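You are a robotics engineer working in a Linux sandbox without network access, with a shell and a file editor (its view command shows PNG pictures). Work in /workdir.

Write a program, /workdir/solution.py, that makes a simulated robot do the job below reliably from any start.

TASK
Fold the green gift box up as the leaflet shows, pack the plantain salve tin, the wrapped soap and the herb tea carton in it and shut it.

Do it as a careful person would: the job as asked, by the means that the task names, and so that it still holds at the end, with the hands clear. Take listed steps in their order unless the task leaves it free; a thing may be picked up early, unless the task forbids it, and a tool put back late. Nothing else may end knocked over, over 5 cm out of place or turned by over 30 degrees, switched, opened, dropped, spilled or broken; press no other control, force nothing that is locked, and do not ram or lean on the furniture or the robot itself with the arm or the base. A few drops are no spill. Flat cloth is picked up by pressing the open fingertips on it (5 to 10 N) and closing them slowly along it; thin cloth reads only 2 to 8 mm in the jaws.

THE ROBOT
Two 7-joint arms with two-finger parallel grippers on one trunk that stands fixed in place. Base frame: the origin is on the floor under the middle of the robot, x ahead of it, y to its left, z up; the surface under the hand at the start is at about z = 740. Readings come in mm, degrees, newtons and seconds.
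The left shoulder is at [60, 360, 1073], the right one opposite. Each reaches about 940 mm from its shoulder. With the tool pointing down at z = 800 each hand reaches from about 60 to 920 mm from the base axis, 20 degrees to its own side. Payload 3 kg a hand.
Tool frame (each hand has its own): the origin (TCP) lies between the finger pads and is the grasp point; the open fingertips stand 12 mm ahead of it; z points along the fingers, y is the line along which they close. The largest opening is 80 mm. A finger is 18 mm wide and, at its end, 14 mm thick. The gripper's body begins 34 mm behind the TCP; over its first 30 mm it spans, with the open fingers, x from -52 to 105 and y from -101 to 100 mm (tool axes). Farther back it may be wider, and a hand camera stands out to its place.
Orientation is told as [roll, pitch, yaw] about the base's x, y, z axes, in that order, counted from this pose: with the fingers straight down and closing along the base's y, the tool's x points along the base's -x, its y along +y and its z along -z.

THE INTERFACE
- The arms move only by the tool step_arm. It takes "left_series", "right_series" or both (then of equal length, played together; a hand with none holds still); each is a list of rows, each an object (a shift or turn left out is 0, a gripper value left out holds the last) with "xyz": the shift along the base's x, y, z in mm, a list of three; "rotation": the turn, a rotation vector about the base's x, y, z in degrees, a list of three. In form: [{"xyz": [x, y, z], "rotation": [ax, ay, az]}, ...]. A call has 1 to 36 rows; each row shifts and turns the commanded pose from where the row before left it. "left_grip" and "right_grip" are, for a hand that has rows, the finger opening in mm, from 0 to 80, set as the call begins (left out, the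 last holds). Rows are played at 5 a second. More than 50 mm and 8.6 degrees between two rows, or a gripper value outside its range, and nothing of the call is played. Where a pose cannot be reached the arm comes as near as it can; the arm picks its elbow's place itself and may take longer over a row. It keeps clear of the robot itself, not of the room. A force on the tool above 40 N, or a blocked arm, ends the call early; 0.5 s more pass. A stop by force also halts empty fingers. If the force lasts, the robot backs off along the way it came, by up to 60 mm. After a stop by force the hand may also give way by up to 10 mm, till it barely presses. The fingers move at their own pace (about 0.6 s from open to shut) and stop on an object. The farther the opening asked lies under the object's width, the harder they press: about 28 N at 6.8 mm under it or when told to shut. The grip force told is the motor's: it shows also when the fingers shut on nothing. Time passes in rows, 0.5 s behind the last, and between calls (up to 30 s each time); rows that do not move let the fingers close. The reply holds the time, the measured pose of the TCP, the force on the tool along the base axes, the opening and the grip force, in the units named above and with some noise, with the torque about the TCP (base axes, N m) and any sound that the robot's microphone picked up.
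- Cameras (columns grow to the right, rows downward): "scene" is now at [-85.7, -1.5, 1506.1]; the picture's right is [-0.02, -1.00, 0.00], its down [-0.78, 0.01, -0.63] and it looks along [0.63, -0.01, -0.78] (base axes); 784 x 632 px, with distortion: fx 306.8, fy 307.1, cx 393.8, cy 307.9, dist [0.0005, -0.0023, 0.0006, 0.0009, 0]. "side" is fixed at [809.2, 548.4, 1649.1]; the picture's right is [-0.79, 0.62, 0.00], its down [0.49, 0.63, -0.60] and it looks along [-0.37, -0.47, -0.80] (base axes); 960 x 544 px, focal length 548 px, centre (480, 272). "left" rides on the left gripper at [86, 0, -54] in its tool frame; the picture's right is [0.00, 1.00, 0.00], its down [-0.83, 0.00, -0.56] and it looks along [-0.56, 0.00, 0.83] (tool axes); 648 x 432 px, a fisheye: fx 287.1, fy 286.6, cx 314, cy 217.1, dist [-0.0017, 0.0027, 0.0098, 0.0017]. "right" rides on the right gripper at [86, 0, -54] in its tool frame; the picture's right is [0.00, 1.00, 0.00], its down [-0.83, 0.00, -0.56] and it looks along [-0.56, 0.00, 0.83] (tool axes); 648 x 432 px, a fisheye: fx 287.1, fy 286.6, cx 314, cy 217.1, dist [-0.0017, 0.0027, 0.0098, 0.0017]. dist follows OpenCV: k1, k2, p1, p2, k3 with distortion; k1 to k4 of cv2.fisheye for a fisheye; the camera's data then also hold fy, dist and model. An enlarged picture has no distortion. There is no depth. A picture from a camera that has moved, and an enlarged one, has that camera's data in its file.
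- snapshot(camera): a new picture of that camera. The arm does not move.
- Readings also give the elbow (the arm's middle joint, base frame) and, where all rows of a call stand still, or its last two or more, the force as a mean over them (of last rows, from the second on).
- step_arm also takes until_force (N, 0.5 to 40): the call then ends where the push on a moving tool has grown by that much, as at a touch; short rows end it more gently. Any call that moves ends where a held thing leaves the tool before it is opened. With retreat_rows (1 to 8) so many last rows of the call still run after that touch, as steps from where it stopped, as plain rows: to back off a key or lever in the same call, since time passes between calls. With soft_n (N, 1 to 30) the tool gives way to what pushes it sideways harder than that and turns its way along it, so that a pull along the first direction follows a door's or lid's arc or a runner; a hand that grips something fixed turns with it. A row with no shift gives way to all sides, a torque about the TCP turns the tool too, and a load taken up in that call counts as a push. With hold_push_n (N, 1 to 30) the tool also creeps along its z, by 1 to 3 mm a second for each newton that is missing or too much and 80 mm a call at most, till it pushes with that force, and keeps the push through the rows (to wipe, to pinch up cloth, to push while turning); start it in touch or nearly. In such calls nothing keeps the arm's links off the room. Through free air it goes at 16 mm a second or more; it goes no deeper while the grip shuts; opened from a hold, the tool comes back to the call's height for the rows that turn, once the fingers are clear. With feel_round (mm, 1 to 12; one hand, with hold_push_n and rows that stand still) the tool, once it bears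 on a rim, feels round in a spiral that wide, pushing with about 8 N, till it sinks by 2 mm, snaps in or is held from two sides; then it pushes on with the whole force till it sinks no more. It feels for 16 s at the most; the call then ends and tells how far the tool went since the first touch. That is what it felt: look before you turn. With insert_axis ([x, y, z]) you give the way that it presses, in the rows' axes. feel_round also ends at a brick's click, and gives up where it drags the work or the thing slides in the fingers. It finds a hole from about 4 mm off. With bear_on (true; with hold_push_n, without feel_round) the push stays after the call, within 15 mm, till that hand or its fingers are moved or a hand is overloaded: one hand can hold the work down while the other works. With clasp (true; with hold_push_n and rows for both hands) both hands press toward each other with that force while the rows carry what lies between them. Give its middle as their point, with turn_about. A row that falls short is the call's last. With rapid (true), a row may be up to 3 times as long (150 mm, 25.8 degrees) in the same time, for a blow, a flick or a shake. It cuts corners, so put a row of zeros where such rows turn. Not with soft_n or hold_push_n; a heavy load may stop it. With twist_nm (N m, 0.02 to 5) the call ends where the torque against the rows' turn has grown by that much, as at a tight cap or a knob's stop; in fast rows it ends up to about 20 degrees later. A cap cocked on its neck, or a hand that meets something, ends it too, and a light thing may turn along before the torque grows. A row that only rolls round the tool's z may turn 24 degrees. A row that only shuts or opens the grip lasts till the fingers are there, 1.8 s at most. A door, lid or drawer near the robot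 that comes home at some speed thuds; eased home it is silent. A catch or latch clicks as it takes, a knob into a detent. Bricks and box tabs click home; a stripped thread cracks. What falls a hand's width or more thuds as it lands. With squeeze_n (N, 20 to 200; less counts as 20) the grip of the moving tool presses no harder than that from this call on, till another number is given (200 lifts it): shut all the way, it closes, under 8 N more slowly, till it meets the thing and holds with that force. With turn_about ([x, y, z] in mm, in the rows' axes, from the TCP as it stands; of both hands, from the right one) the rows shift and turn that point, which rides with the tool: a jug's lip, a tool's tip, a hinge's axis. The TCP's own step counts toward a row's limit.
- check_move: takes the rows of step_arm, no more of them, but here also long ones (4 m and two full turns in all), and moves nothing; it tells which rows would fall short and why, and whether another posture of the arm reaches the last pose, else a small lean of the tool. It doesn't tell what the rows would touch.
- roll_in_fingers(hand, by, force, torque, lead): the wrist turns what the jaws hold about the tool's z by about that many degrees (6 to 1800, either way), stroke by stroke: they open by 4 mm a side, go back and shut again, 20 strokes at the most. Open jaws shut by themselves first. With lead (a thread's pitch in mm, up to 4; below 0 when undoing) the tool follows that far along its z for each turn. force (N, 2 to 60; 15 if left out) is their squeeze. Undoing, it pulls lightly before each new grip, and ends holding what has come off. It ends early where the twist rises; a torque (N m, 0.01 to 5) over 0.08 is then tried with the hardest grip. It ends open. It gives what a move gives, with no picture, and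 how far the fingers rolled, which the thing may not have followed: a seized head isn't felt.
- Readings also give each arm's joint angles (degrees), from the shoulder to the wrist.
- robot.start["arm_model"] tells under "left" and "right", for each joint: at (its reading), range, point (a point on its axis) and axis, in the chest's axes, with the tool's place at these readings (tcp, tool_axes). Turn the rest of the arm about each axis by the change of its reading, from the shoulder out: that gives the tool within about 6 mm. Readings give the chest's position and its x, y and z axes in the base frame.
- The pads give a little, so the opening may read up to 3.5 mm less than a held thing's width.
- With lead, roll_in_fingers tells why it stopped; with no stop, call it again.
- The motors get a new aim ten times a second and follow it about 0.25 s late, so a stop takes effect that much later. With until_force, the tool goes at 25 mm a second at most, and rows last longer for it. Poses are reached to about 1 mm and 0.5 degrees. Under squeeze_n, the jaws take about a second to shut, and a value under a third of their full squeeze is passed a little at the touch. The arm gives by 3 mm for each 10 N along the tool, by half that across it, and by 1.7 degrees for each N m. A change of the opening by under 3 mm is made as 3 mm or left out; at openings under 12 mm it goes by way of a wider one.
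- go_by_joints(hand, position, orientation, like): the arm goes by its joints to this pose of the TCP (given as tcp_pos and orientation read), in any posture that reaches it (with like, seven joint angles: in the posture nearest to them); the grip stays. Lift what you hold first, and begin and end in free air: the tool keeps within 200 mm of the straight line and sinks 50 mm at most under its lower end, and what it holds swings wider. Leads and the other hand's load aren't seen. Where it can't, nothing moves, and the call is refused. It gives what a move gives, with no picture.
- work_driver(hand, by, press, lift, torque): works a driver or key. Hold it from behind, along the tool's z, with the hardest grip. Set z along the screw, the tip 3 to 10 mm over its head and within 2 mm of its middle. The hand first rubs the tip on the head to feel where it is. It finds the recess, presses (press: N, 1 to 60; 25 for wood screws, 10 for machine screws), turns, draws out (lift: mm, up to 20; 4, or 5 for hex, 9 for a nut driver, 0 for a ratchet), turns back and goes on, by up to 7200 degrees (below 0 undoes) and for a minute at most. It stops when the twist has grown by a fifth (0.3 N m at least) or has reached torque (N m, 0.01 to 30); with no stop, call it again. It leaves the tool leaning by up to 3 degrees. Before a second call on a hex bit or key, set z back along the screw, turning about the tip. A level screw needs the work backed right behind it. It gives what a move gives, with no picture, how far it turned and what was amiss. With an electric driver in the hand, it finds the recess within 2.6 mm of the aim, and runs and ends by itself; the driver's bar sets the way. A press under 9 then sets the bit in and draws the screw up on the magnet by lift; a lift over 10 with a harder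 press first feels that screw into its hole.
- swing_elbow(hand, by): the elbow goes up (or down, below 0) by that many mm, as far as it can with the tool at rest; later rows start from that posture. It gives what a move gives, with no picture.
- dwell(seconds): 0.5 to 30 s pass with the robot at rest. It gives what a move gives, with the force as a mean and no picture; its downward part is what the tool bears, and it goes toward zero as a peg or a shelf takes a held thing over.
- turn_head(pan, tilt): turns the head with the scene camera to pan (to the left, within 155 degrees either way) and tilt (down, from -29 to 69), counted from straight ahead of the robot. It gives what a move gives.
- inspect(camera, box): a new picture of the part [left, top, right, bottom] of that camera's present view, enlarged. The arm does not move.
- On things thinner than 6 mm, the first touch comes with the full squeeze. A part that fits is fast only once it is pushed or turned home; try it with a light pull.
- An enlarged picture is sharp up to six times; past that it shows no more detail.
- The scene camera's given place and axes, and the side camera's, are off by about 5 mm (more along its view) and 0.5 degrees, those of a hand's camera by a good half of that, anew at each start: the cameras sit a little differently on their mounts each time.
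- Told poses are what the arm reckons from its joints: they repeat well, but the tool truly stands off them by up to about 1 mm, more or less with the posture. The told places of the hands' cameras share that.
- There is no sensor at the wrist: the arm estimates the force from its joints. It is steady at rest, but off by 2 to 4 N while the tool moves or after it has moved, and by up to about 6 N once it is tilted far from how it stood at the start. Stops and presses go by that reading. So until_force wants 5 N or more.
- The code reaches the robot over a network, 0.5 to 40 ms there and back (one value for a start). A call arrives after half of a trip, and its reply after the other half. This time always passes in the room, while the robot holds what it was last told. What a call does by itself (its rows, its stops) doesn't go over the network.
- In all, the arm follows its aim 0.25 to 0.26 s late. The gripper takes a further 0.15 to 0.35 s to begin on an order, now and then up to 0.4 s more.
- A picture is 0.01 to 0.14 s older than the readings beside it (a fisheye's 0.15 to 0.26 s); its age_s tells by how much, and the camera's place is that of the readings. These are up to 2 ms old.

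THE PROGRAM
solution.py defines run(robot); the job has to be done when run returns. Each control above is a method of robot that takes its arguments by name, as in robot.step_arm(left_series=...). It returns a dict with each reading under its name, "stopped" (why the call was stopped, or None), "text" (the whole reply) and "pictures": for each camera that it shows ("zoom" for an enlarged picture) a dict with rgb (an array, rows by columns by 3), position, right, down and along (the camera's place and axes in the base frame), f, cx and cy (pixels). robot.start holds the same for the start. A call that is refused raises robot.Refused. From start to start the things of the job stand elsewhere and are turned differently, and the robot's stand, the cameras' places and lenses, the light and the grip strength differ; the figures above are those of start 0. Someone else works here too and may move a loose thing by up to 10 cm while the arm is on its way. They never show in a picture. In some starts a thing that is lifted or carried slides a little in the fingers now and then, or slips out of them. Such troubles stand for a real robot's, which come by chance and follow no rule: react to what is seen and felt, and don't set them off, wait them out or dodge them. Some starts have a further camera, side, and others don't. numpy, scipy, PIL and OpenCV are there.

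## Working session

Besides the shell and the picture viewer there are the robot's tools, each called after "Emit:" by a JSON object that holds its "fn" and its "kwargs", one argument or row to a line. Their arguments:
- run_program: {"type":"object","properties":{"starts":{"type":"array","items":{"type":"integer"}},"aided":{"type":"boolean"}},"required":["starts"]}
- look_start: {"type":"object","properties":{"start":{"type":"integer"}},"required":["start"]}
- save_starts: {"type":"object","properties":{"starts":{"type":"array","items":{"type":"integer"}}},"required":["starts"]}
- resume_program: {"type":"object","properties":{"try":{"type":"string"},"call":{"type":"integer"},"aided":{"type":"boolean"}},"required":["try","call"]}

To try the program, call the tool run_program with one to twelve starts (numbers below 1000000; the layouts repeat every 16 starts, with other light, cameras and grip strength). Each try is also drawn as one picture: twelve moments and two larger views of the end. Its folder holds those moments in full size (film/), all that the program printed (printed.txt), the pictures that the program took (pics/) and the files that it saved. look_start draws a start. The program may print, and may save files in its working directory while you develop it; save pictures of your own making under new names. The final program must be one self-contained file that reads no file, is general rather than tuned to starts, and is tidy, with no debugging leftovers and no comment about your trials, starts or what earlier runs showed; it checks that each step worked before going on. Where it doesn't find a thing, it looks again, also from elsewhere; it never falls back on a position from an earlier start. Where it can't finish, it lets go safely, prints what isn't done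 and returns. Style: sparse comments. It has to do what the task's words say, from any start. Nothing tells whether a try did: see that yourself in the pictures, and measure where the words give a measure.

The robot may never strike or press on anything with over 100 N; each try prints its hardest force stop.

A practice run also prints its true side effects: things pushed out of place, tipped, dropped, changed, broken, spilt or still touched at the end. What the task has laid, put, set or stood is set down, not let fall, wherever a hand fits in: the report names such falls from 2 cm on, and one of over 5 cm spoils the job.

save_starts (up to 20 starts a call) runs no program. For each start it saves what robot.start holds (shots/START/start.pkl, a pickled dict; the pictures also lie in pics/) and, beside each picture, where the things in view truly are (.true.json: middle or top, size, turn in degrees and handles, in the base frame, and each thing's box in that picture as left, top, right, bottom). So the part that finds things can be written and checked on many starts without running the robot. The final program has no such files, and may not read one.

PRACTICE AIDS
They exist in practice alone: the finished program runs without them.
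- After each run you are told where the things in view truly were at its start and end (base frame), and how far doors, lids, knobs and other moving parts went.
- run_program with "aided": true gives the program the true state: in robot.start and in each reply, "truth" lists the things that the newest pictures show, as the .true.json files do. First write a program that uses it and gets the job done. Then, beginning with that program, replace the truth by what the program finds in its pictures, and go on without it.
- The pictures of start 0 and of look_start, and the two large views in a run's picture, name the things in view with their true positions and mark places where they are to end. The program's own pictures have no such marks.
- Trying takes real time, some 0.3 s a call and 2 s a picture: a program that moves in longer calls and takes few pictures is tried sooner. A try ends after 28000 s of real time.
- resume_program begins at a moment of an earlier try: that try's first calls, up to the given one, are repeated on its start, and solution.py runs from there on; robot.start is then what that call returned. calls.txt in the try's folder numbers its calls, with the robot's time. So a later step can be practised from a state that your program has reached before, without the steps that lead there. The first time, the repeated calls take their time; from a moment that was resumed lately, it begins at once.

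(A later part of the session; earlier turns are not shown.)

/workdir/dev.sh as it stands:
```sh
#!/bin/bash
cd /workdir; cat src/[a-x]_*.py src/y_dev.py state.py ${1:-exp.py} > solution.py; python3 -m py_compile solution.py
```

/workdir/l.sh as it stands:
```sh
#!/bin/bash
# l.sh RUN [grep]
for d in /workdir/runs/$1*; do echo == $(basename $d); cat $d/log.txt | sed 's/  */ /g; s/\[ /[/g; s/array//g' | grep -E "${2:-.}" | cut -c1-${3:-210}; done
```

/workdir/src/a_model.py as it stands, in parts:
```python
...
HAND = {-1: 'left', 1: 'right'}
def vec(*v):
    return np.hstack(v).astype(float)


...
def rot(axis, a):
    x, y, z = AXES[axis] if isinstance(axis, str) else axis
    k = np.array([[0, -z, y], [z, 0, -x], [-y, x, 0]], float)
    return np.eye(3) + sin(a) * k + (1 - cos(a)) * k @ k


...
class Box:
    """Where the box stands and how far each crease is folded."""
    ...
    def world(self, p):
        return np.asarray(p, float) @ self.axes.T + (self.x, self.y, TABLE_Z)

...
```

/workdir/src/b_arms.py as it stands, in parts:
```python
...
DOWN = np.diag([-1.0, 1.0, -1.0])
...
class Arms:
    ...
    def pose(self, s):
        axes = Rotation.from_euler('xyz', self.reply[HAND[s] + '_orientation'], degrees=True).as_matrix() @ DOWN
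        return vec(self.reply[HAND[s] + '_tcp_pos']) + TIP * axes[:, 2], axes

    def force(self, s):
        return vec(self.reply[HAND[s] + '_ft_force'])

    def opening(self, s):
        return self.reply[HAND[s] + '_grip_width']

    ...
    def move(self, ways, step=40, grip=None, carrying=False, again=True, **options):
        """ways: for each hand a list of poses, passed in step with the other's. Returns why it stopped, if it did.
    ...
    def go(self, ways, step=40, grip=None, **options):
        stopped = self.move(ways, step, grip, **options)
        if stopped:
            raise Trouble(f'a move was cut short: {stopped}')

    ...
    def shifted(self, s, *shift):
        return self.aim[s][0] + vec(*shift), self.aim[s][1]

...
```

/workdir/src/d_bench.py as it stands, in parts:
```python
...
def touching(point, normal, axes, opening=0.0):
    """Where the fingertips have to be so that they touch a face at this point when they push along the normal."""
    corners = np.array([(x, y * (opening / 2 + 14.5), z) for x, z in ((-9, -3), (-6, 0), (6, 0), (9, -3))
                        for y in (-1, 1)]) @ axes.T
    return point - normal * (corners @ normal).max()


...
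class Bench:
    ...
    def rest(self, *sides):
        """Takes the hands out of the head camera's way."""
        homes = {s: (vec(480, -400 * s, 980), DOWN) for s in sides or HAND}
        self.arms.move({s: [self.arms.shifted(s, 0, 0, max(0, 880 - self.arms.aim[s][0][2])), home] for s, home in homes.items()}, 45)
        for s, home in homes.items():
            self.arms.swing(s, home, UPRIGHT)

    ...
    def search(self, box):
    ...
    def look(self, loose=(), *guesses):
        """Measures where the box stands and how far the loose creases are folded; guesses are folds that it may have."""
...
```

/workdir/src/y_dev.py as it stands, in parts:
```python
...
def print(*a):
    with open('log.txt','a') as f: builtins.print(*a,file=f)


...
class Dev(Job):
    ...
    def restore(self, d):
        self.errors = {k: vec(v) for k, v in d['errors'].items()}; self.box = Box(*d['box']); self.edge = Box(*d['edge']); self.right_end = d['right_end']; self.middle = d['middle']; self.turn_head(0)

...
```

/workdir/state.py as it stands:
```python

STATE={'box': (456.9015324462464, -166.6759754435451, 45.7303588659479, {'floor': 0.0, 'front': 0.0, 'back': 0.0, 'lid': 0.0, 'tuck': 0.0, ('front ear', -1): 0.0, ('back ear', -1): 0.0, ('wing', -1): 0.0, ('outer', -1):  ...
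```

Emit:
{"fn": "resume_program", "kwargs": {
  "try": "051_start11",
  "call": 57,
  "aided": true
}}

```text
start 11: the program ran to its end; ended at 81 s after 12 calls; force stops 1, the hardest at 40 N; side effects: none; picture: runs/052_start11/film.png
truly, at the start (base frame, mm): green gift box middle [458.0, -167.0, 741.0], turned 46.0 degrees; plantain salve tin middle [545.0, 318.0, 749.0], turned 81.0 degrees; green gift box inside top [455.0, -164.0, 743.0], turned 46.0 degrees; wrapped soap middle [504.0, 183.0, 749.0], turned -126.0 degrees; herb tea carton middle [500.0, -400.0, 749.0], turned 24.0 degrees; green gift box left front ear middle [436.0, -303.0, 741.0], turned to -0.0 degrees (shut 90.0, open 0.0); green gift box front wall middle [515.0, -223.0, 741.0], turned to -0.0 degrees (shut 90.0, open 0.0); green gift box right inner wall middle [587.0, -34.0, 741.0], turned to 0.0 degrees (shut 90.0, open 0.0); green gift box left outer wall middle [372.0, -254.0, 741.0], turned to -0.0 degrees (shut 90.0, open 0.0); green gift box right wall top middle [565.0, -57.0, 741.0], turned to 0.0 degrees (shut 90.0, open 0.0); green gift box right back ear middle [480.0, -30.0, 741.0], turned to 0.0 degrees (shut 90.0, open 0.0); green gift box left wall top middle [350.0, -277.0, 741.0], turned to 0.0 degrees (shut 90.0, open 0.0); green gift box right lid wing middle [414.0, 19.0, 741.0], turned to 0.0 degrees (shut 90.0, open 0.0); green gift box right front ear middle [593.0, -142.0, 741.0], turned to -0.0 degrees (shut 90.0, open 0.0); green gift box left inner wall middle [328.0, -299.0, 741.0], turned to 0.0 degrees (shut 90.0, open 0.0); green gift box right outer wall middle [543.0, -80.0, 741.0], turned to -0.0 degrees (shut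 90.0, open 0.0)
truly, at the end (base frame, mm): green gift box middle [464.0, -124.0, 741.0], turned 45.0 degrees; plantain salve tin middle [545.0, 318.0, 749.0], turned 81.0 degrees; green gift box inside top [461.0, -121.0, 743.0], turned 45.0 degrees; wrapped soap middle [656.0, 306.0, 749.0], turned 180.0 degrees; herb tea carton middle [480.0, -424.0, 749.0], turned -3.0 degrees; green gift box right lid wing middle [422.0, 63.0, 742.0], turned to 0.0 degrees (shut 90.0, open 0.0); green gift box right outer wall middle [550.0, -37.0, 742.0], turned to 0.0 degrees (shut 90.0, open 0.0); green gift box front wall middle [522.0, -180.0, 742.0], turned to 0.0 degrees (shut 90.0, open 0.0); green gift box right front ear middle [600.0, -99.0, 742.0], turned to 0.0 degrees (shut 90.0, open 0.0); green gift box lid middle [350.0, -11.0, 742.0], turned to -0.0 degrees (shut 90.0, open 0.0); green gift box tuck flap middle [296.0, 42.0, 742.0], turned to 0.0 degrees (shut 90.0, open 0.0); green gift box back wall middle [406.0, -67.0, 742.0], turned to 0.0 degrees (shut 90.0, open 0.0); green gift box right wall top middle [572.0, -14.0, 742.0], turned to -0.0 degrees (shut 90.0, open 0.0); green gift box right back ear middle [487.0, 13.0, 742.0], turned to 0.0 degrees (shut 90.0, open 0.0); green gift box right inner wall middle [594.0, 8.0, 742.0], turned to -0.0 degrees (shut 90.0, open 0.0); green gift box left outer wall middle [379.0, -211.0, 742.0], turned to 0.0 degrees (shut 90.0, open 0.0)
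truly, parts that move: green gift box left front ear turns from 90 (shut) to 0 (open) degrees: -0 at the start, -0 to -0 on the way, 0 at the end; green gift box front wall turns from 90 (shut) to 0 (open) degrees: -0 at the start, -0 to -0 on the way, 0 at the end; green gift box right inner wall turns from 90 (shut) to 0 (open) degrees: 0 at the start, 0 to 0 on the way, -0 at the end; green gift box left outer wall turns from 90 (shut) to 0 (open) degrees: -0 at the start, -0 to -0 on the way, 0 at the end; green gift box right wall top turns from 90 (shut) to 0 (open) degrees: 0 at the start, 0 to 0 on the way, -0 at the end; green gift box right back ear turns from 90 (shut) to 0 (open) degrees: 0 at the start, 0 to 0 on the way, 0 at the end; green gift box left wall top turns from 90 (shut) to 0 (open) degrees: 0 at the start, 0 to 0 on the way, -0 at the end; green gift box right lid wing turns from 90 (shut) to 0 (open) degrees: 0 at the start, 0 to 0 on the way, 0 at the end
```

```bash
cd /workdir && ./l.sh 052 . 300
```

```text
== 052_start11
start 63.7 (([34, 32, 15, 131, -24, 20, 11]), ([373.8, -48.5, 743.3]), ([-2., 3., 9.])) (([12, 25, 4, 145, -9, 10, -98]), ([483.7, -229.1, 743.3]), ([-2., 1., 8.]))
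[19.2 131.9 0. ]
up 65.5 (([32, 28, 18, 132, -22, 22, 10]), ([373.7, -48. , 769.7]), ([-1., 1., 0.])) (([10, 20, 6, 147, -8, 14, -98]), ([483.4, -229.6, 770.3]), ([1., 1., -2.]))
air 68.8 (([19, 20, 16, 148, -22, 14, -3]), ([393. , 82.6, 770.2]), ([0., -1., 2.])) (([24, 26, 6, 133, -7, 21, -86]), ([503.2, -97.8, 770.2]), ([1., -0., 1.]))
time_s: 68.8
left_tcp_pos: [393.1, 82.6, 782.2]
left_orientation: [-0.3, 0.0, -58.4]
left_ft_force: [0.1, -1.0, 1.9]
left_moment: [-0.12, 0.08, 0.14]
left_grip_width: 0.0
left_finger_force: 16.2
left_joint angles: [18.8, 20.0, 16.4, 147.6, -22.1, 14.2, -2.6]
left_elbow: [224.9, 279.1, 1342.8]
right_tcp_pos: [503.2, -97.8, 782.2]
right_orientation: [-0.2, 0.0, 121.5]
right_ft_force: [1.0, -0.1, 0.7]
right_moment: [-0.08, 0.12, -0.25]
right_grip_width: 0.0
right_finger_force: 16.6
right_joint angles: [23.9, 26.5, 5.7, 132.9, -7.4, 20.6, -85.5]
right_elbow: [253.0, -265.0, 1319.0]
left joints allow a turn about the tool's z of: [240.0, -180.0]
right joints allow a turn about the tool's z of: [240.0, -160.0]
chest position: [0.3, -0.2, 1073.1]
chest axes: [[1.0, 0.0, -0.0001], [0.0, 1.0, 0.0002], [0.0001, -0.0002, 1.0]]
head pan, tilt: [-0.1, 50.1]
back 72.1 (([32, 28, 18, 132, -21, 22, 9]), ([373.4, -48.2, 770.4]), ([0., 1., 1.])) (([10, 20, 6, 147, -8, 14, -98]), ([483.8, -229. , 770.4]), ([1., 1., 0.]))
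down 74.3 (([34, 32, 15, 131, -24, 20, 11]), ([373.7, -48.2, 743.2]), ([-3., 3., 13.])) (([11, 25, 4, 145, -10, 10, -97]), ([484.1, -228.7, 743.3]), ([-3., -1., 15.]))
slid 75.4 (([33, 31, 15, 133, -24, 18, 10]), ([376.6, -29.8, 743. ]), ([-2., -3., 12.])) (([14, 26, 4, 143, -10, 11, -95]), ([488. , -209.5, 743.1]), ([-1., -6., 13.]))
[76.7] ! ['run:1219', 'main:1237'] stopped in row 3 (right hand): the force on the tool passed its limit at 40 N (the readings are from after the stop); the commanded pose is now the me
slid 76.7 (([31, 30, 14, 136, -25, 16, 8]), ([379.7, -10.4, 743.4]), ([1., -1., 1.])) (([15, 26, 4, 141, -9, 12, -93]), ([491.7, -189.3, 743.4]), ([0., 1., 0.]))
slid 77.8 (([29, 28, 14, 138, -25, 15, 7]), ([383.6, 11.1, 743.4]), ([0., -0., 0.])) (([18, 27, 5, 139, -9, 14, -91]), ([494.9, -167.7, 743.5]), ([0., 0., 1.]))
slid 78.9 (([27, 27, 13, 141, -26, 13, 5]), ([386.8, 33. , 743.4]), ([-0., 1., -0.])) (([20, 28, 5, 137, -9, 15, -88]), ([497.6, -145.2, 743.5]), ([1., -2., 0.]))
slid 80.0 (([25, 26, 13, 143, -26, 12, 4]), ([389.8, 55.2, 743.4]), ([0., 1., 1.])) (([22, 30, 5, 134, -9, 16, -86]), ([501.2, -123.6, 743.3]), ([1., -2., -1.]))
slid 81.1 (([23, 25, 12, 145, -27, 11, 2]), ([393.6, 76.9, 743.5]), ([-0., -1., 2.])) (([23, 31, 6, 132, -9, 18, -84]), ([504.7, -101.7, 743.5]), ([1., 0., -1.]))
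```

```bash
cd /workdir && cat > exp.py <<'E'

def main(j,A):
    j.restore(STATE)
    def q(w): print(w,f"{A.reply['time_s']:.1f}",*[(A.pose(s)[0].round(1),A.force(s).round(),A.opening(s)) for s in HAND])
    r=j.robot.check_move(right_series=[{'xyz':[0,0,1]}]); print(list(r), r['text'][:300])
    d=vec(8,55,0)
    home={s:A.aim[s] for s in HAND}
    for name,grip,z,step in (('base',0,0,10),('slow',0,0,3),('open',30,0,10),('open deep',30,-2,10),('deep',0,-2,10),('shallow',0,1.5,10)):
        for k in range(2):
            def P(t,dz): return {s:[(home[s][0]+t*d+(0,0,dz),home[s][1])] for s in HAND}
            A.go({s:[A.shifted(s,0,0,8)] for s in HAND})
            A.go({s:P(0,10)[s]*3 for s in HAND},grip=dict.fromkeys(HAND,grip)); A.move(P(0,z),4,again=False); q(name)
            if not A.move(P(1,z),step,again=False): q('   out'); A.move(P(0,z),step,again=False)
            q('   end')
            if A.reply['stopped'] and name=='base': print(A.reply['stopped'], A.reply['text'][:500])
E
./dev.sh
```

```text
(no output)
```

Emit:
{"fn": "resume_program", "kwargs": {
  "try": "051_start11",
  "call": 56,
  "aided": true
}}

```text
start 11: the program ran to its end; ended at 150 s after 63 calls; force stops 0; side effects: none; picture: runs/053_start11/film.png
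truly, at the start (base frame, mm): green gift box middle [458.0, -167.0, 741.0], turned 46.0 degrees; plantain salve tin middle [545.0, 318.0, 749.0], turned 81.0 degrees; green gift box inside top [455.0, -164.0, 743.0], turned 46.0 degrees; wrapped soap middle [504.0, 183.0, 749.0], turned -126.0 degrees; herb tea carton middle [500.0, -400.0, 749.0], turned 24.0 degrees; green gift box left front ear middle [436.0, -303.0, 741.0], turned to -0.0 degrees (shut 90.0, open 0.0); green gift box front wall middle [515.0, -223.0, 741.0], turned to -0.0 degrees (shut 90.0, open 0.0); green gift box right inner wall middle [587.0, -34.0, 741.0], turned to 0.0 degrees (shut 90.0, open 0.0); green gift box left outer wall middle [372.0, -254.0, 741.0], turned to -0.0 degrees (shut 90.0, open 0.0); green gift box right wall top middle [565.0, -57.0, 741.0], turned to 0.0 degrees (shut 90.0, open 0.0); green gift box right back ear middle [480.0, -30.0, 741.0], turned to 0.0 degrees (shut 90.0, open 0.0); green gift box left wall top middle [350.0, -277.0, 741.0], turned to 0.0 degrees (shut 90.0, open 0.0); green gift box right lid wing middle [414.0, 19.0, 741.0], turned to 0.0 degrees (shut 90.0, open 0.0); green gift box right front ear middle [593.0, -142.0, 741.0], turned to -0.0 degrees (shut 90.0, open 0.0); green gift box left inner wall middle [328.0, -299.0, 741.0], turned to 0.0 degrees (shut 90.0, open 0.0); green gift box right outer wall middle [543.0, -80.0, 741.0], turned to -0.0 degrees (shut 90.0, open 0.0)
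truly, at the end (base frame, mm): green gift box middle [458.0, -167.0, 741.0], turned 46.0 degrees; plantain salve tin middle [545.0, 318.0, 749.0], turned 81.0 degrees; green gift box inside top [455.0, -164.0, 743.0], turned 46.0 degrees; wrapped soap middle [656.0, 306.0, 749.0], turned 180.0 degrees; herb tea carton middle [480.0, -424.0, 749.0], turned -3.0 degrees; green gift box lid middle [343.0, -55.0, 741.0], turned to -0.0 degrees (shut 90.0, open 0.0); green gift box front wall middle [515.0, -223.0, 741.0], turned to -0.0 degrees (shut 90.0, open 0.0); green gift box back wall middle [400.0, -110.0, 741.0], turned to -0.0 degrees (shut 90.0, open 0.0); green gift box right lid wing middle [414.0, 19.0, 741.0], turned to 0.0 degrees (shut 90.0, open 0.0); green gift box left front ear middle [436.0, -303.0, 741.0], turned to -0.0 degrees (shut 90.0, open 0.0); green gift box tuck flap middle [289.0, -2.0, 741.0], turned to -0.0 degrees (shut 90.0, open 0.0); green gift box right back ear middle [480.0, -30.0, 741.0], turned to 0.0 degrees (shut 90.0, open 0.0); green gift box left outer wall middle [372.0, -254.0, 741.0], turned to -0.0 degrees (shut 90.0, open 0.0); green gift box left lid wing middle [271.0, -128.0, 741.0], turned to 0.0 degrees (shut 90.0, open 0.0); green gift box right front ear middle [593.0, -142.0, 741.0], turned to -0.0 degrees (shut 90.0, open 0.0); green gift box left wall top middle [350.0, -277.0, 741.0], turned to 0.0 degrees (shut 90.0, open 0.0)
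truly, parts that move: green gift box left front ear turns from 90 (shut) to 0 (open) degrees: -0 at the start, -0 to -0 on the way, -0 at the end; green gift box front wall turns from 90 (shut) to 0 (open) degrees: -0 at the start, -0 to -0 on the way, -0 at the end; green gift box right inner wall turns from 90 (shut) to 0 (open) degrees: 0 at the start, 0 to 0 on the way, 0 at the end; green gift box left outer wall turns from 90 (shut) to 0 (open) degrees: -0 at the start, -0 to -0 on the way, -0 at the end; green gift box right wall top turns from 90 (shut) to 0 (open) degrees: 0 at the start, 0 to 0 on the way, 0 at the end; green gift box right back ear turns from 90 (shut) to 0 (open) degrees: 0 at the start, 0 to 0 on the way, 0 at the end; green gift box left wall top turns from 90 (shut) to 0 (open) degrees: 0 at the start, 0 to 0 on the way, 0 at the end; green gift box right lid wing turns from 90 (shut) to 0 (open) degrees: 0 at the start, 0 to 0 on the way, 0 at the end
```

```bash
cd /workdir && ./l.sh 053 . 200 | head -8
```

```text
== 053_start11
['stopped', 'text', 'every row is in reach', 'truth', 'pictures'] every row is in reach
base 66.5 (([373.2, -48.4, 753. ]), ([-0., 1., 1.]), 0.0) (([483.9, -228.8, 752.7]), ([-1., 0., 1.]), 0.0)
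 out 68.2 (([380.8, 7. , 753.3]), ([0., 0., 1.]), 0.0) (([491.4, -173.5, 752.5]), ([1., 2., 0.]), 0.0)
 end 69.9 (([373.1, -48.4, 752.5]), ([0., 1., 2.]), 0.0) (([484. , -229. , 753.4]), ([1., 2., 0.]), 0.0)
base 72.8 (([373.3, -48.4, 752.7]), ([1., 1., 1.]), 0.0) (([483.8, -229.2, 753. ]), ([1., 2., 1.]), 0.0)
 out 74.5 (([381.5, 6.7, 753.2]), ([1., 0., 1.]), 0.0) (([491.9, -173.4, 752.8]), ([0., -0., 0.]), 0.0)
 end 76.2 (([373.4, -48.1, 752.8]), ([1., -1., 1.]), 0.0) (([484. , -229.2, 753.2]), ([1., 0., -0.]), 0.0)
```

```bash
cd /workdir && sed -i 's/home={s:A.aim\[s\] for s in HAND}/home={s:A.shifted(s,0,0,-12.5) for s in HAND}/' exp.py && ./dev.sh
```

```text
(no output)
```

Emit:
{"fn": "resume_program", "kwargs": {
  "try": "051_start11",
  "call": 56
}}

```text
start 11: the program ran to its end; ended at 146 s after 60 calls; force stops 6, the hardest at 53 N; side effects: gift back is still touched; gift left back ear is still touched; picture: runs/054_start11/film.png
truly, at the start (base frame, mm): green gift box middle [458.0, -167.0, 741.0], turned 46.0 degrees; plantain salve tin middle [545.0, 318.0, 749.0], turned 81.0 degrees; green gift box inside top [455.0, -164.0, 743.0], turned 46.0 degrees; wrapped soap middle [504.0, 183.0, 749.0], turned -126.0 degrees; herb tea carton middle [500.0, -400.0, 749.0], turned 24.0 degrees; green gift box left front ear middle [436.0, -303.0, 741.0], turned to -0.0 degrees (shut 90.0, open 0.0); green gift box front wall middle [515.0, -223.0, 741.0], turned to -0.0 degrees (shut 90.0, open 0.0); green gift box right inner wall middle [587.0, -34.0, 741.0], turned to 0.0 degrees (shut 90.0, open 0.0); green gift box left outer wall middle [372.0, -254.0, 741.0], turned to -0.0 degrees (shut 90.0, open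 0.0); green gift box right wall top middle [565.0, -57.0, 741.0], turned to 0.0 degrees (shut 90.0, open 0.0); green gift box right back ear middle [480.0, -30.0, 741.0], turned to 0.0 degrees (shut 90.0, open 0.0); green gift box left wall top middle [350.0, -277.0, 741.0], turned to 0.0 degrees (shut 90.0, open 0.0); green gift box right lid wing middle [414.0, 19.0, 741.0], turned to 0.0 degrees (shut 90.0, open 0.0); green gift box right front ear middle [593.0, -142.0, 741.0], turned to -0.0 degrees (shut 90.0, open 0.0); green gift box left inner wall middle [328.0, -299.0, 741.0], turned to 0.0 degrees (shut 90.0, open 0.0); green gift box right outer wall middle [543.0, -80.0, 741.0], turned to -0.0 degrees (shut 90.0, open 0.0)
truly, at the end (base frame, mm): green gift box middle [487.0, -56.0, 742.0], turned 39.0 degrees; plantain salve tin middle [545.0, 318.0, 749.0], turned 81.0 degrees; green gift box inside top [485.0, -53.0, 743.0], turned 39.0 degrees; wrapped soap middle [656.0, 306.0, 749.0], turned 180.0 degrees; herb tea carton middle [480.0, -424.0, 749.0], turned -3.0 degrees; green gift box left back ear middle [349.0, -65.0, 742.0], turned to 0.1 degrees (shut 90.0, open 0.0); green gift box left front ear middle [450.0, -189.0, 742.0], turned to 0.1 degrees (shut 90.0, open 0.0); green gift box back wall middle [436.0, 7.0, 741.0], turned to -0.0 degrees (shut 90.0, open 0.0); green gift box left outer wall middle [392.0, -133.0, 742.0], turned to 0.0 degrees (shut 90.0, open 0.0); green gift box left lid wing middle [306.0, 4.0, 742.0], turned to 0.1 degrees (shut 90.0, open 0.0); green gift box left wall top middle [368.0, -153.0, 742.0], turned to -0.0 degrees (shut 90.0, open 0.0); green gift box lid middle [386.0, 69.0, 741.0], turned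 to 0.0 degrees (shut 90.0, open 0.0); green gift box front wall middle [538.0, -119.0, 742.0], turned to -0.0 degrees (shut 90.0, open 0.0); green gift box left inner wall middle [343.0, -173.0, 742.0], turned to 0.0 degrees (shut 90.0, open 0.0); green gift box tuck flap middle [338.0, 127.0, 742.0], turned to 0.0 degrees (shut 90.0, open 0.0); green gift box right back ear middle [525.0, 77.0, 742.0], turned to 0.1 degrees (shut 90.0, open 0.0)
truly, parts that move: green gift box left front ear turns from 90 (shut) to 0 (open) degrees: -0 at the start, -0 to 0.1 on the way, 0.1 at the end; green gift box front wall turns from 90 (shut) to 0 (open) degrees: -0 at the start, -0.1 to -0 on the way, -0 at the end; green gift box right inner wall turns from 90 (shut) to 0 (open) degrees: 0 at the start, 0 to 0 on the way, 0 at the end; green gift box left outer wall turns from 90 (shut) to 0 (open) degrees: -0 at the start, -0 to -0 on the way, 0 at the end; green gift box right wall top turns from 90 (shut) to 0 (open) degrees: 0 at the start, 0 to 0 on the way, 0 at the end; green gift box right back ear turns from 90 (shut) to 0 (open) degrees: 0 at the start, 0 to 0.1 on the way, 0.1 at the end; green gift box left wall top turns from 90 (shut) to 0 (open) degrees: 0 at the start, 0 to 0 on the way, -0 at the end; green gift box right lid wing turns from 90 (shut) to 0 (open) degrees: 0 at the start, 0 to 0.1 on the way, 0.1 at the end
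```

```bash
cd /workdir && ./l.sh 054 . 170 | sed 's/[()]//g'
```

```text
== 054_start11
['stopped', 'text', 'every row is in reach', 'pictures'] every row is in reach
base 66.5 [374.2, -47.9, 743.1], [-2., 2., 8.], 0.0 [483.4, -229.3, 743.2], [-2., -0., 7.], 0.0
[67.8] ! ['run:1219', 'main:1238'] stopped in row 5 right hand: the force on the tool passed its limit at 40 N the readings are from after the stop; the commanded pos
 end 67.8 [378. , -21.5, 743.2], [-0., 0., 2.], 0.0 [488. , -200.9, 743.3], [0., 1., 3.], 0.2
stopped in row 5 right hand: the force on the tool passed its limit at 40 N the readings are from after the stop; the commanded pose is now the measured one time_s: 6
left_tcp_pos: [378.0, -21.5, 755.2]
left_orientation: [-0.1, -0.2, -58.4]
left_ft_force: [-0.4, 0.4, 2.0]
left_moment: [-0.19, 0.0, -0.06]
left_grip_width: 0.0
left_finger_force: 16.5
left_joint angles: [31.8, 30.3, 14.6, 134.4, -24.5, 17.4, 9.5]
left_elbow: [242.9, 222.1, 1305.1]
right_tcp_pos: [488.0, -200.9, 755.3]
right_orientation: [0.0, 0.1, 121.6]
right_ft_force: [0.1, 1.1, 3.2]
right_moment: [-0.05, 0.07, -0.23]
right_grip_width: 0.2
right_finger_force: 0.1
right_joint angle
base 70.8 [373. , -48.7, 743.3], [-2., 2., 7.], 0.0 [483.2, -229.2, 743.2], [-1., -2., 10.], 0.0
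[72.6] ! ['run:1219', 'main:1238'] stopped in row 6 right hand: the force on the tool passed its limit at 53 N the readings are from after the stop; the commanded pos
 end 72.6 [378.9, -4.2, 743.5], [-0., 1., 4.], 0.0 [489.7, -182. , 743.1], [-0., 3., 1.], 0.0
stopped in row 6 right hand: the force on the tool passed its limit at 53 N the readings are from after the stop; the commanded pose is now the measured one time_s: 7
left_tcp_pos: [378.9, -4.1, 755.5]
left_orientation: [0.0, -0.4, -58.7]
left_ft_force: [-0.4, 1.3, 3.5]
left_moment: [-0.03, 0.29, 0.18]
left_grip_width: 0.0
left_finger_force: 16.1
left_joint angles: [30.6, 29.1, 14.0, 136.9, -25.2, 15.7, 8.4]
left_elbow: [242.9, 229.0, 1309.8]
right_tcp_pos: [489.7, -182.0, 755.1]
right_orientation: [0.1, 0.1, 121.7]
right_ft_force: [-0.1, 2.6, 1.3]
right_moment: [-0.12, -0.01, 0.06]
right_grip_width: 0.0
right_finger_force: 0.1
right_joint angles
slow 75.7 [373.9, -48.6, 743.3], [0., 4., 10.], 0.0 [484.2, -230.3, 743.3], [-2., 0., 9.], 0.0
 out 80.0 [380.7, 3.3, 743.2], [0., -2., 8.], 0.0 [491.7, -175.5, 743.1], [0., -6., 10.], 0.2
 end 84.3 [374.3, -48.3, 743.3], [1., 4., 9.], 0.0 [483.6, -228.1, 743.3], [2., 5., 9.], 0.0
slow 87.3 [373.4, -49.2, 743.3], [-2., 3., 8.], 0.0 [483.3, -230.2, 743.3], [-2., 0., 9.], 0.0
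 out 91.6 [380.6, 3.8, 743.3], [-1., -2., 8.], 0.0 [491.6, -175.7, 743.3], [0., -4., 14.], 0.0
 end 95.9 [374.1, -49. , 743.2], [-1., 4., 10.], 0.0 [483.9, -228.3, 743.3], [1., 5., 9.], 0.0
open 98.8 [373.5, -48.9, 743. ], [-1., 3., 8.], 30.0 [484.1, -230.1, 743.2], [-2., 0., 8.], 30.0
 out 100.5 [381.7, 4.4, 743.3], [-0., -1., 8.], 29.8 [491.9, -175.6, 743.3], [3., -4., 9.], 29.8
 end 102.2 [373.6, -48.7, 743.1], [-1., 4., 10.], 30.5 [484.2, -228.2, 743.4], [2., 4., 9.], 29.8
open 105.2 [373.4, -49.5, 743.2], [-2., 4., 8.], 30.0 [483.9, -229.4, 743.4], [-1., -1., 7.], 30.0
[106.6] ! ['run:1219', 'main:1238'] stopped in row 5 right hand: the force on the tool passed its limit at 40 N the readings are from after the stop; the commanded po
 end 106.6 [376.7, -20.5, 743.3], [0., 1., 1.], 30.0 [489.9, -200.3, 743.3], [-0., 0., 1.], 30.0
open deep 109.6 [373.2, -49.7, 742.9], [-2., 6., 14.], 30.0 [482.9, -229.5, 743.1], [-2., 1., 15.], 30.0
 out 111.3 [381.4, 2.7, 743.2], [-1., -3., 12.], 29.8 [492.3, -175.6, 743.2], [0., -6., 12.], 30.2
 end 113.0 [374.3, -49.2, 743.1], [1., 6., 12.], 29.5 [484.5, -226.4, 743.2], [1., 7., 12.], 29.3
[116.0] ! ['run:1219', 'main:1237'] stopped in row 3 right hand: the force on the tool passed its limit at 40 N the readings are from after the stop; the commanded po
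open deep 116.0 [373.1, -49.7, 743.5], [0., 1., 1.], 30.0 [482.9, -229.4, 743.4], [1., 1., -1.], 30.0
 out 117.7 [381.9, 4.4, 743.3], [-2., -4., 13.], 29.3 [492.7, -175.9, 743.4], [4., -5., 14.], 30.0
 end 119.4 [374.3, -47.6, 743.1], [0., 9., 14.], 30.0 [484.8, -226.1, 743.4], [2., 4., 14.], 29.3
[122.3] ! ['run:1219', 'main:1237'] stopped in row 3 right hand: the force on the tool passed its limit at 47 N the readings are from after the stop; the commanded po
deep 122.3 [373. , -49.1, 743.5], [0., 1., 1.], 0.0 [483.2, -229.7, 743.3], [1., -1., 2.], 10.1
 out 124.0 [380.9, 3.6, 743.1], [-2., -4., 14.], 0.0 [491.8, -175.6, 743.3], [1., -7., 11.], 0.2
[125.3] ! ['run:1219', 'main:1238'] stopped in row 4 left hand: the force on the tool passed its limit at 40 N the readings are from after the stop; the commanded pos
 end 125.3 [379.4, -13.9, 743.3], [1., 1., -0.], 10.1 [489.2, -193.2, 743.3], [-0., 1., 0.], 0.0
deep 128.3 [373. , -49.3, 743. ], [-0., 5., 14.], 0.0 [483.8, -228.6, 740.4], [-0., -0., 6.], 0.2
 out 130.0 [381.4, 2.9, 743.2], [-1., -3., 11.], 0.0 [493.5, -176.4, 740.5], [3., -8., 8.], 0.5
 end 131.7 [373.8, -48.6, 743.4], [-0., 7., 15.], 0.5 [483.2, -225.7, 740.4], [-1., 7., 8.], 0.0
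shallow 135.4 [373.4, -49.5, 743.3], [-1., 2., 4.], 0.0 [483.2, -228.4, 741.3], [0., -1., 1.], 0.0
 out 137.1 [381.1, 6.3, 743.4], [-1., -1., 3.], 0.0 [491.7, -173. , 741.4], [2., -1., -0.], 0.0
 end 138.8 [373.6, -49.5, 743.1], [-1., 3., 4.], 0.0 [483.6, -229.1, 741.6], [0., 1., 1.], 0.0
shallow 142.5 [373.3, -50.1, 743.2], [-1., 1., 3.], 0.0 [483.7, -228.8, 741.7], [1., 1., 1.], 0.0
 out 144.2 [381.5, 6.5, 743.3], [-0., -1., 4.], 0.0 [491.5, -173.4, 741.6], [1., -1., 0.], 0.0
 end 145.9 [372.3, -49.5, 743.3], [0., 3., 5.], 0.0 [482.8, -228.4, 741.2], [1., 0., 1.], 0.0
```

```bash
cd /workdir && cat > exp.py <<'E'

def main(j,A):
    j.restore(STATE)
    def test(name,s,x,y,axes,n=4,grip=0):
        p=touching(vec(x,y,743 if s>0 else 740),vec(0,0,-1),axes,grip)
        A.go({s:[(p+(0,0,50),axes),(p+(0,0,8),axes)]},grip={s:grip})
        out=[]
        for k in range(n):
            st=A.move({s:[(p-(0,0,6),axes)]},4,again=False)
            f=A.force(s)[2]
            if st: out.append('P')
            elif A.move({s:[(p+(0,d,-6),axes) for d in (8,-8,8,-8,0)]},8,again=False): out.append('S')
            else: out.append(round(f))
            A.move({s:[(p+(0,0,6),axes)]},again=False)
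        print('>',name,out,vec(A.reply[HAND[s]+'_joint angles']).round().astype(int))
        A.go({s:[A.shifted(s,0,0,50)]})
    test('bare near',-1,484,190,DOWN)
    test('bare far',-1,640,100,DOWN)
    j.rest(-1)
    test('card near',1,484,-190,DOWN)
    test('card lean 12',1,484,-190,rot('y',-12)@DOWN)
    test('card lean 24',1,484,-190,rot('y',-24)@DOWN)
    test('card lean side 15',1,484,-190,rot('x',15)@DOWN)
    A.go({1:[(vec(484,-190,800),DOWN)]})
    A.reply=j.robot.swing_elbow(hand='right',by=-60); print(A.reply['text'][:100])
    test('card elbow',1,484,-190,DOWN)
E
./dev.sh
```

```text
(no output)
```

Emit:
{"fn": "resume_program", "kwargs": {
  "try": "051_start11",
  "call": 55
}}

```text
start 11: the program ran to its end; ended at 196 s after 104 calls; force stops 5, the hardest at 56 N; side effects: none; picture: runs/055_start11/film.png
truly, at the start (base frame, mm): green gift box middle [458.0, -167.0, 741.0], turned 46.0 degrees; plantain salve tin middle [545.0, 318.0, 749.0], turned 81.0 degrees; green gift box inside top [455.0, -164.0, 743.0], turned 46.0 degrees; wrapped soap middle [504.0, 183.0, 749.0], turned -126.0 degrees; herb tea carton middle [500.0, -400.0, 749.0], turned 24.0 degrees; green gift box left front ear middle [436.0, -303.0, 741.0], turned to -0.0 degrees (shut 90.0, open 0.0); green gift box front wall middle [515.0, -223.0, 741.0], turned to -0.0 degrees (shut 90.0, open 0.0); green gift box right inner wall middle [587.0, -34.0, 741.0], turned to 0.0 degrees (shut 90.0, open 0.0); green gift box left outer wall middle [372.0, -254.0, 741.0], turned to -0.0 degrees (shut 90.0, open 0.0); green gift box right wall top middle [565.0, -57.0, 741.0], turned to 0.0 degrees (shut 90.0, open 0.0); green gift box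 right back ear middle [480.0, -30.0, 741.0], turned to 0.0 degrees (shut 90.0, open 0.0); green gift box left wall top middle [350.0, -277.0, 741.0], turned to 0.0 degrees (shut 90.0, open 0.0); green gift box right lid wing middle [414.0, 19.0, 741.0], turned to 0.0 degrees (shut 90.0, open 0.0); green gift box right front ear middle [593.0, -142.0, 741.0], turned to -0.0 degrees (shut 90.0, open 0.0); green gift box left inner wall middle [328.0, -299.0, 741.0], turned to 0.0 degrees (shut 90.0, open 0.0); green gift box right outer wall middle [543.0, -80.0, 741.0], turned to -0.0 degrees (shut 90.0, open 0.0)
truly, at the end (base frame, mm): green gift box middle [479.0, -172.0, 741.0], turned 42.0 degrees; plantain salve tin middle [545.0, 318.0, 749.0], turned 81.0 degrees; green gift box inside top [477.0, -169.0, 743.0], turned 42.0 degrees; wrapped soap middle [656.0, 306.0, 749.0], turned 180.0 degrees; herb tea carton middle [480.0, -424.0, 749.0], turned -3.0 degrees; green gift box front wall middle [534.0, -231.0, 742.0], turned to 0.1 degrees (shut 90.0, open 0.0); green gift box back wall middle [425.0, -112.0, 742.0], turned to 0.0 degrees (shut 90.0, open 0.0); green gift box left outer wall middle [389.0, -254.0, 742.0], turned to 0.0 degrees (shut 90.0, open 0.0); green gift box left front ear middle [450.0, -307.0, 742.0], turned to 0.0 degrees (shut 90.0, open 0.0); green gift box right outer wall middle [569.0, -89.0, 742.0], turned to 0.0 degrees (shut 90.0, open 0.0); green gift box right front ear middle [616.0, -154.0, 742.0], turned to 0.0 degrees (shut 90.0, open 0.0); green gift box left back ear middle [342.0, -189.0, 742.0], turned to 0.0 degrees (shut 90.0, open 0.0); green gift box left wall top middle [366.0, -275.0, 742.0], turned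 to -0.0 degrees (shut 90.0, open 0.0); green gift box right back ear middle [509.0, -37.0, 742.0], turned to 0.0 degrees (shut 90.0, open 0.0); green gift box right wall top middle [593.0, -68.0, 742.0], turned to -0.0 degrees (shut 90.0, open 0.0); green gift box left inner wall middle [343.0, -297.0, 742.0], turned to -0.0 degrees (shut 90.0, open 0.0)
truly, parts that move: green gift box left front ear turns from 90 (shut) to 0 (open) degrees: -0 at the start, -0 to -0 on the way, 0 at the end; green gift box front wall turns from 90 (shut) to 0 (open) degrees: -0 at the start, -0 to 0.1 on the way, 0.1 at the end; green gift box right inner wall turns from 90 (shut) to 0 (open) degrees: 0 at the start, 0 to 0 on the way, 0 at the end; green gift box left outer wall turns from 90 (shut) to 0 (open) degrees: -0 at the start, -0 to -0 on the way, 0 at the end; green gift box right wall top turns from 90 (shut) to 0 (open) degrees: 0 at the start, 0 to 0 on the way, -0 at the end; green gift box right back ear turns from 90 (shut) to 0 (open) degrees: 0 at the start, 0 to 0 on the way, 0 at the end; green gift box left wall top turns from 90 (shut) to 0 (open) degrees: 0 at the start, 0 to 0 on the way, -0 at the end; green gift box right lid wing turns from 90 (shut) to 0 (open) degrees: 0 at the start, 0 to 0 on the way, 0 at the end
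```

```bash
cd /workdir && ./l.sh 055 '^[^[]' 170 | sed 's/[()]//g'
```

```text
== 055_start11
> bare near [19, 20, 21, 19] [14 26 5 143 -11 12 30]
> bare far [14, 15, 15, 16] [17 43 8 105 -10 32 30]
> card near [15, 16, 'S', 18] [14 25 5 143 -11 12 30]
> card lean 12 [19, 17, 19, 18] [34 26 -15 148 -24 -5 46]
> card lean 24 [21, 22, 21, 'S'] [67 39 -45 151 -32 -26 66]
> card lean side 15 [16, 17, 16, 14] [-27 33 36 144 -31 8 35]
time_s: 178.3
left_tcp_pos: [480.1, 399.6, 991.6]
left_orientation: [-0.3, -0.1, -0.2]
left_ft_force
> card elbow ['S', 'S', 19, 'S'] [-42 46 54 136 -73 37 71]
```

```bash
cd /workdir && cat > exp.py <<'E'

def main(j,A):
    j.rest(); j.box=j.search(Box(0,0,0)); j.look()
    def test(name,s,X,Y,axes,n=10,grip=0):
        p=touching(j.box.world((X,Y,3)),vec(0,0,-1),axes,grip)
        A.go({s:[(p+(0,0,50),axes),(p+(0,0,8),axes)]},grip={s:grip})
        out=[]
        for k in range(n):
            st=A.move({s:[(p-(0,0,6),axes)]},4,again=False)
            f=A.force(s)[2]
            if st: out.append('P')
            elif A.move({s:[(p+(0,d,-6),axes) for d in (8,-8,8,-8,0)]},8,again=False): out.append('S'); A.move({s:[(p+(0,0,-4),axes)]},again=False)
            else: out.append(round(f))
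            A.move({s:[(p+(0,0,6),axes)]},again=False)
        print('>',name,out,vec(A.reply[HAND[s]+'_joint angles']).round().astype(int))
        A.go({s:[A.shifted(s,0,0,50)]})
    test('floor',1,0,0,DOWN)
    test('floor lean 5,5',1,0,0,rot('x',5)@rot('y',5)@DOWN)
    test('lid',1,0,150,DOWN)
    test('floor lean 12,12',1,0,0,rot('x',12)@rot('y',12)@DOWN)
E
./dev.sh
```

```text
(no output)
```

Emit:
{"fn": "run_program", "kwargs": {
  "starts": [11,15,2],
  "aided": true
}}

```text
start 11: the program ran to its end; ended at 168 s after 133 calls; force stops 4, the hardest at 40 N; side effects: none; picture: runs/056_start11/film.png
truly, at the start (base frame, mm): green gift box middle [458.0, -167.0, 741.0], turned 46.0 degrees; plantain salve tin middle [545.0, 318.0, 749.0], turned 81.0 degrees; green gift box inside top [455.0, -164.0, 743.0], turned 46.0 degrees; wrapped soap middle [504.0, 183.0, 749.0], turned -126.0 degrees; herb tea carton middle [500.0, -400.0, 749.0], turned 24.0 degrees; green gift box left front ear middle [436.0, -303.0, 741.0], turned to -0.0 degrees (shut 90.0, open 0.0); green gift box front wall middle [515.0, -223.0, 741.0], turned to -0.0 degrees (shut 90.0, open 0.0); green gift box right inner wall middle [587.0, -34.0, 741.0], turned to 0.0 degrees (shut 90.0, open 0.0); green gift box left outer wall middle [372.0, -254.0, 741.0], turned to -0.0 degrees (shut 90.0, open 0.0); green gift box right wall top middle [565.0, -57.0, 741.0], turned to 0.0 degrees (shut 90.0, open 0.0); green gift box right back ear middle [480.0, -30.0, 741.0], turned to 0.0 degrees (shut 90.0, open 0.0); green gift box left wall top middle [350.0, -277.0, 741.0], turned to 0.0 degrees (shut 90.0, open 0.0); green gift box right lid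 wing middle [414.0, 19.0, 741.0], turned to 0.0 degrees (shut 90.0, open 0.0); green gift box right front ear middle [593.0, -142.0, 741.0], turned to -0.0 degrees (shut 90.0, open 0.0); green gift box left inner wall middle [328.0, -299.0, 741.0], turned to 0.0 degrees (shut 90.0, open 0.0); green gift box right outer wall middle [543.0, -80.0, 741.0], turned to -0.0 degrees (shut 90.0, open 0.0)
truly, at the end (base frame, mm): green gift box middle [504.0, -182.0, 742.0], turned 47.0 degrees; plantain salve tin middle [545.0, 318.0, 749.0], turned 81.0 degrees; green gift box inside top [501.0, -179.0, 743.0], turned 47.0 degrees; wrapped soap middle [504.0, 183.0, 749.0], turned -126.0 degrees; herb tea carton middle [500.0, -400.0, 749.0], turned 24.0 degrees; green gift box back wall middle [445.0, -127.0, 742.0], turned to 0.0 degrees (shut 90.0, open 0.0); green gift box left back ear middle [369.0, -210.0, 742.0], turned to 0.1 degrees (shut 90.0, open 0.0); green gift box left outer wall middle [421.0, -271.0, 742.0], turned to 0.0 degrees (shut 90.0, open 0.0); green gift box lid middle [387.0, -72.0, 742.0], turned to -0.0 degrees (shut 90.0, open 0.0); green gift box front wall middle [563.0, -237.0, 742.0], turned to 0.0 degrees (shut 90.0, open 0.0); green gift box right back ear middle [523.0, -45.0, 742.0], turned to 0.1 degrees (shut 90.0, open 0.0); green gift box left wall top middle [399.0, -294.0, 742.0], turned to 0.0 degrees (shut 90.0, open 0.0); green gift box left lid wing middle [317.0, -147.0, 742.0], turned to 0.1 degrees (shut 90.0, open 0.0); green gift box right outer wall middle [588.0, -93.0, 742.0], turned to 0.0 degrees (shut 90.0, open 0.0); green gift box left front ear middle [486.0, -319.0, 742.0], turned to 0.0 degrees (shut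 90.0, open 0.0); green gift box right lid wing middle [457.0, 3.0, 742.0], turned to 0.0 degrees (shut 90.0, open 0.0)
truly, parts that move: green gift box left front ear turns from 90 (shut) to 0 (open) degrees: -0 at the start, -0 to -0 on the way, 0 at the end; green gift box front wall turns from 90 (shut) to 0 (open) degrees: -0 at the start, -0 to -0 on the way, 0 at the end; green gift box right inner wall turns from 90 (shut) to 0 (open) degrees: 0 at the start, 0 to 0 on the way, 0 at the end; green gift box left outer wall turns from 90 (shut) to 0 (open) degrees: -0 at the start, -0 to -0 on the way, 0 at the end; green gift box right wall top turns from 90 (shut) to 0 (open) degrees: 0 at the start, 0 to 0 on the way, 0 at the end; green gift box right back ear turns from 90 (shut) to 0 (open) degrees: 0 at the start, 0 to 0.1 on the way, 0.1 at the end; green gift box left wall top turns from 90 (shut) to 0 (open) degrees: 0 at the start, 0 to 0 on the way, 0 at the end; green gift box right lid wing turns from 90 (shut) to 0 (open) degrees: 0 at the start, 0 to 0 on the way, 0 at the end

start 15: the program ran to its end; ended at 178 s after 135 calls; force stops 0; side effects: none; picture: runs/056_start15/film.png
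truly, at the start (base frame, mm): green gift box middle [611.0, -10.0, 741.0], turned -89.0 degrees; plantain salve tin middle [721.0, 208.0, 749.0], turned -94.0 degrees; green gift box inside top [615.0, -10.0, 743.0], turned -89.0 degrees; wrapped soap middle [591.0, 286.0, 749.0], turned 25.0 degrees; herb tea carton middle [736.0, -393.0, 749.0], turned -177.0 degrees; green gift box right front ear middle [534.0, -125.0, 741.0], turned to -0.0 degrees (shut 90.0, open 0.0); green gift box right wall top middle [614.0, -164.0, 741.0], turned to 0.0 degrees (shut 90.0, open 0.0); green gift box right outer wall middle [613.0, -132.0, 741.0], turned to -0.0 degrees (shut 90.0, open 0.0); green gift box right inner wall middle [615.0, -195.0, 741.0], turned to 0.0 degrees (shut 90.0, open 0.0); green gift box front wall middle [530.0, -12.0, 741.0], turned to -0.0 degrees (shut 90.0, open 0.0); green gift box left inner wall middle [607.0, 175.0, 741.0], turned to 0.0 degrees (shut 90.0, open 0.0); green gift box left front ear middle [529.0, 101.0, 741.0], turned to -0.0 degrees (shut 90.0, open 0.0); green gift box right back ear middle [693.0, -122.0, 741.0], turned to 0.0 degrees (shut 90.0, open 0.0); green gift box left wall top middle [608.0, 143.0, 741.0], turned to 0.0 degrees (shut 90.0, open 0.0); green gift box left outer wall middle [608.0, 112.0, 741.0], turned to -0.0 degrees (shut 90.0, open 0.0); green gift box back wall middle [692.0, -9.0, 741.0], turned to -0.0 degrees (shut 90.0, open 0.0)
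truly, at the end (base frame, mm): green gift box middle [658.0, -43.0, 742.0], turned -87.0 degrees; plantain salve tin middle [721.0, 208.0, 749.0], turned -94.0 degrees; green gift box inside top [662.0, -43.0, 743.0], turned -87.0 degrees; wrapped soap middle [591.0, 286.0, 749.0], turned 25.0 degrees; herb tea carton middle [736.0, -393.0, 749.0], turned -177.0 degrees; green gift box front wall middle [577.0, -47.0, 742.0], turned to 0.0 degrees (shut 90.0, open 0.0); green gift box left front ear middle [573.0, 66.0, 742.0], turned to 0.0 degrees (shut 90.0, open 0.0); green gift box left outer wall middle [652.0, 79.0, 742.0], turned to 0.0 degrees (shut 90.0, open 0.0); green gift box left wall top middle [651.0, 111.0, 742.0], turned to 0.0 degrees (shut 90.0, open 0.0); green gift box back wall middle [739.0, -39.0, 742.0], turned to -0.0 degrees (shut 90.0, open 0.0); green gift box left back ear middle [732.0, 74.0, 742.0], turned to 0.0 degrees (shut 90.0, open 0.0); green gift box left inner wall middle [649.0, 142.0, 742.0], turned to -0.0 degrees (shut 90.0, open 0.0); green gift box right front ear middle [584.0, -159.0, 742.0], turned to 0.0 degrees (shut 90.0, open 0.0); green gift box right outer wall middle [664.0, -165.0, 742.0], turned to 0.0 degrees (shut 90.0, open 0.0); green gift box right back ear middle [743.0, -152.0, 742.0], turned to 0.0 degrees (shut 90.0, open 0.0); green gift box right wall top middle [666.0, -196.0, 742.0], turned to 0.0 degrees (shut 90.0, open 0.0)
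truly, parts that move: green gift box right front ear turns from 90 (shut) to 0 (open) degrees: -0 at the start, -0 to -0 on the way, 0 at the end; green gift box right wall top turns from 90 (shut) to 0 (open) degrees: 0 at the start, 0 to 0 on the way, 0 at the end; green gift box right outer wall turns from 90 (shut) to 0 (open) degrees: -0 at the start, -0 to -0 on the way, 0 at the end; green gift box right inner wall turns from 90 (shut) to 0 (open) degrees: 0 at the start, 0 to 0 on the way, 0 at the end; green gift box front wall turns from 90 (shut) to 0 (open) degrees: -0 at the start, -0 to -0 on the way, 0 at the end; green gift box left inner wall turns from 90 (shut) to 0 (open) degrees: 0 at the start, 0 to 0 on the way, -0 at the end; green gift box left front ear turns from 90 (shut) to 0 (open) degrees: -0 at the start, -0 to -0 on the way, 0 at the end; green gift box right back ear turns from 90 (shut) to 0 (open) degrees: 0 at the start, 0 to 0 on the way, 0 at the end

start 2: the program ran to its end; ended at 178 s after 135 calls; force stops 0; side effects: none; picture: runs/056_start2/film.png
truly, at the start (base frame, mm): green gift box middle [501.0, 62.0, 741.0], turned -70.0 degrees; plantain salve tin middle [428.0, 348.0, 749.0], turned 88.0 degrees; green gift box inside top [505.0, 63.0, 743.0], turned -70.0 degrees; wrapped soap middle [782.0, 353.0, 749.0], turned -129.0 degrees; herb tea carton middle [710.0, -170.0, 749.0], turned 58.0 degrees; green gift box right inner wall middle [564.0, -112.0, 741.0], turned to 0.0 degrees (shut 90.0, open 0.0); green gift box right wall top middle [553.0, -82.0, 741.0], turned to 0.0 degrees (shut 90.0, open 0.0); green gift box right back ear middle [614.0, -17.0, 741.0], turned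 to 0.0 degrees (shut 90.0, open 0.0); green gift box right outer wall middle [543.0, -53.0, 741.0], turned to -0.0 degrees (shut 90.0, open 0.0); green gift box right lid wing middle [687.0, 21.0, 741.0], turned to 0.0 degrees (shut 90.0, open 0.0); green gift box right front ear middle [465.0, -71.0, 741.0], turned to -0.0 degrees (shut 90.0, open 0.0); gift box leaflet middle [889.0, 34.0, 873.0], turned -92.0 degrees; green gift box back wall middle [577.0, 90.0, 741.0], turned to -0.0 degrees (shut 90.0, open 0.0); green gift box left lid wing middle [617.0, 214.0, 741.0], turned to 0.0 degrees (shut 90.0, open 0.0); green gift box lid middle [652.0, 117.0, 741.0], turned to -0.0 degrees (shut 90.0, open 0.0); green gift box left back ear middle [537.0, 195.0, 741.0], turned to 0.0 degrees (shut 90.0, open 0.0)
truly, at the end (base frame, mm): green gift box middle [538.0, 45.0, 742.0], turned -74.0 degrees; plantain salve tin middle [428.0, 348.0, 749.0], turned 88.0 degrees; green gift box inside top [542.0, 46.0, 743.0], turned -74.0 degrees; wrapped soap middle [782.0, 353.0, 749.0], turned -129.0 degrees; herb tea carton middle [710.0, -170.0, 749.0], turned 58.0 degrees; green gift box front wall middle [461.0, 23.0, 742.0], turned to 0.1 degrees (shut 90.0, open 0.0); green gift box left front ear middle [431.0, 131.0, 742.0], turned to 0.0 degrees (shut 90.0, open 0.0); green gift box left outer wall middle [504.0, 162.0, 742.0], turned to 0.0 degrees (shut 90.0, open 0.0); green gift box back wall middle [616.0, 68.0, 742.0], turned to -0.0 degrees (shut 90.0, open 0.0); green gift box right front ear middle [493.0, -85.0, 742.0], turned to 0.0 degrees (shut 90.0, open 0.0); green gift box left wall top middle [496.0, 193.0, 742.0], turned to 0.0 degrees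 (shut 90.0, open 0.0); green gift box right outer wall middle [572.0, -72.0, 742.0], turned to 0.0 degrees (shut 90.0, open 0.0); green gift box left back ear middle [583.0, 176.0, 742.0], turned to 0.1 degrees (shut 90.0, open 0.0); green gift box left inner wall middle [487.0, 223.0, 742.0], turned to 0.0 degrees (shut 90.0, open 0.0); green gift box right wall top middle [581.0, -103.0, 742.0], turned to 0.0 degrees (shut 90.0, open 0.0); green gift box right back ear middle [646.0, -41.0, 742.0], turned to 0.1 degrees (shut 90.0, open 0.0)
truly, parts that move: green gift box right inner wall turns from 90 (shut) to 0 (open) degrees: 0 at the start, 0 to 0 on the way, 0 at the end; green gift box right wall top turns from 90 (shut) to 0 (open) degrees: 0 at the start, 0 to 0 on the way, 0 at the end; green gift box right back ear turns from 90 (shut) to 0 (open) degrees: 0 at the start, 0 to 0.1 on the way, 0.1 at the end; green gift box right outer wall turns from 90 (shut) to 0 (open) degrees: -0 at the start, -0 to -0 on the way, 0 at the end; green gift box right lid wing turns from 90 (shut) to 0 (open) degrees: 0 at the start, 0 to 0.1 on the way, 0.1 at the end; green gift box right front ear turns from 90 (shut) to 0 (open) degrees: -0 at the start, -0 to -0 on the way, 0 at the end; green gift box back wall turns from 90 (shut) to 0 (open) degrees: -0 at the start, -0 to -0 on the way, -0 at the end; green gift box left lid wing turns from 90 (shut) to 0 (open) degrees: 0 at the start, 0 to 0.1 on the way, 0.1 at the end
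```

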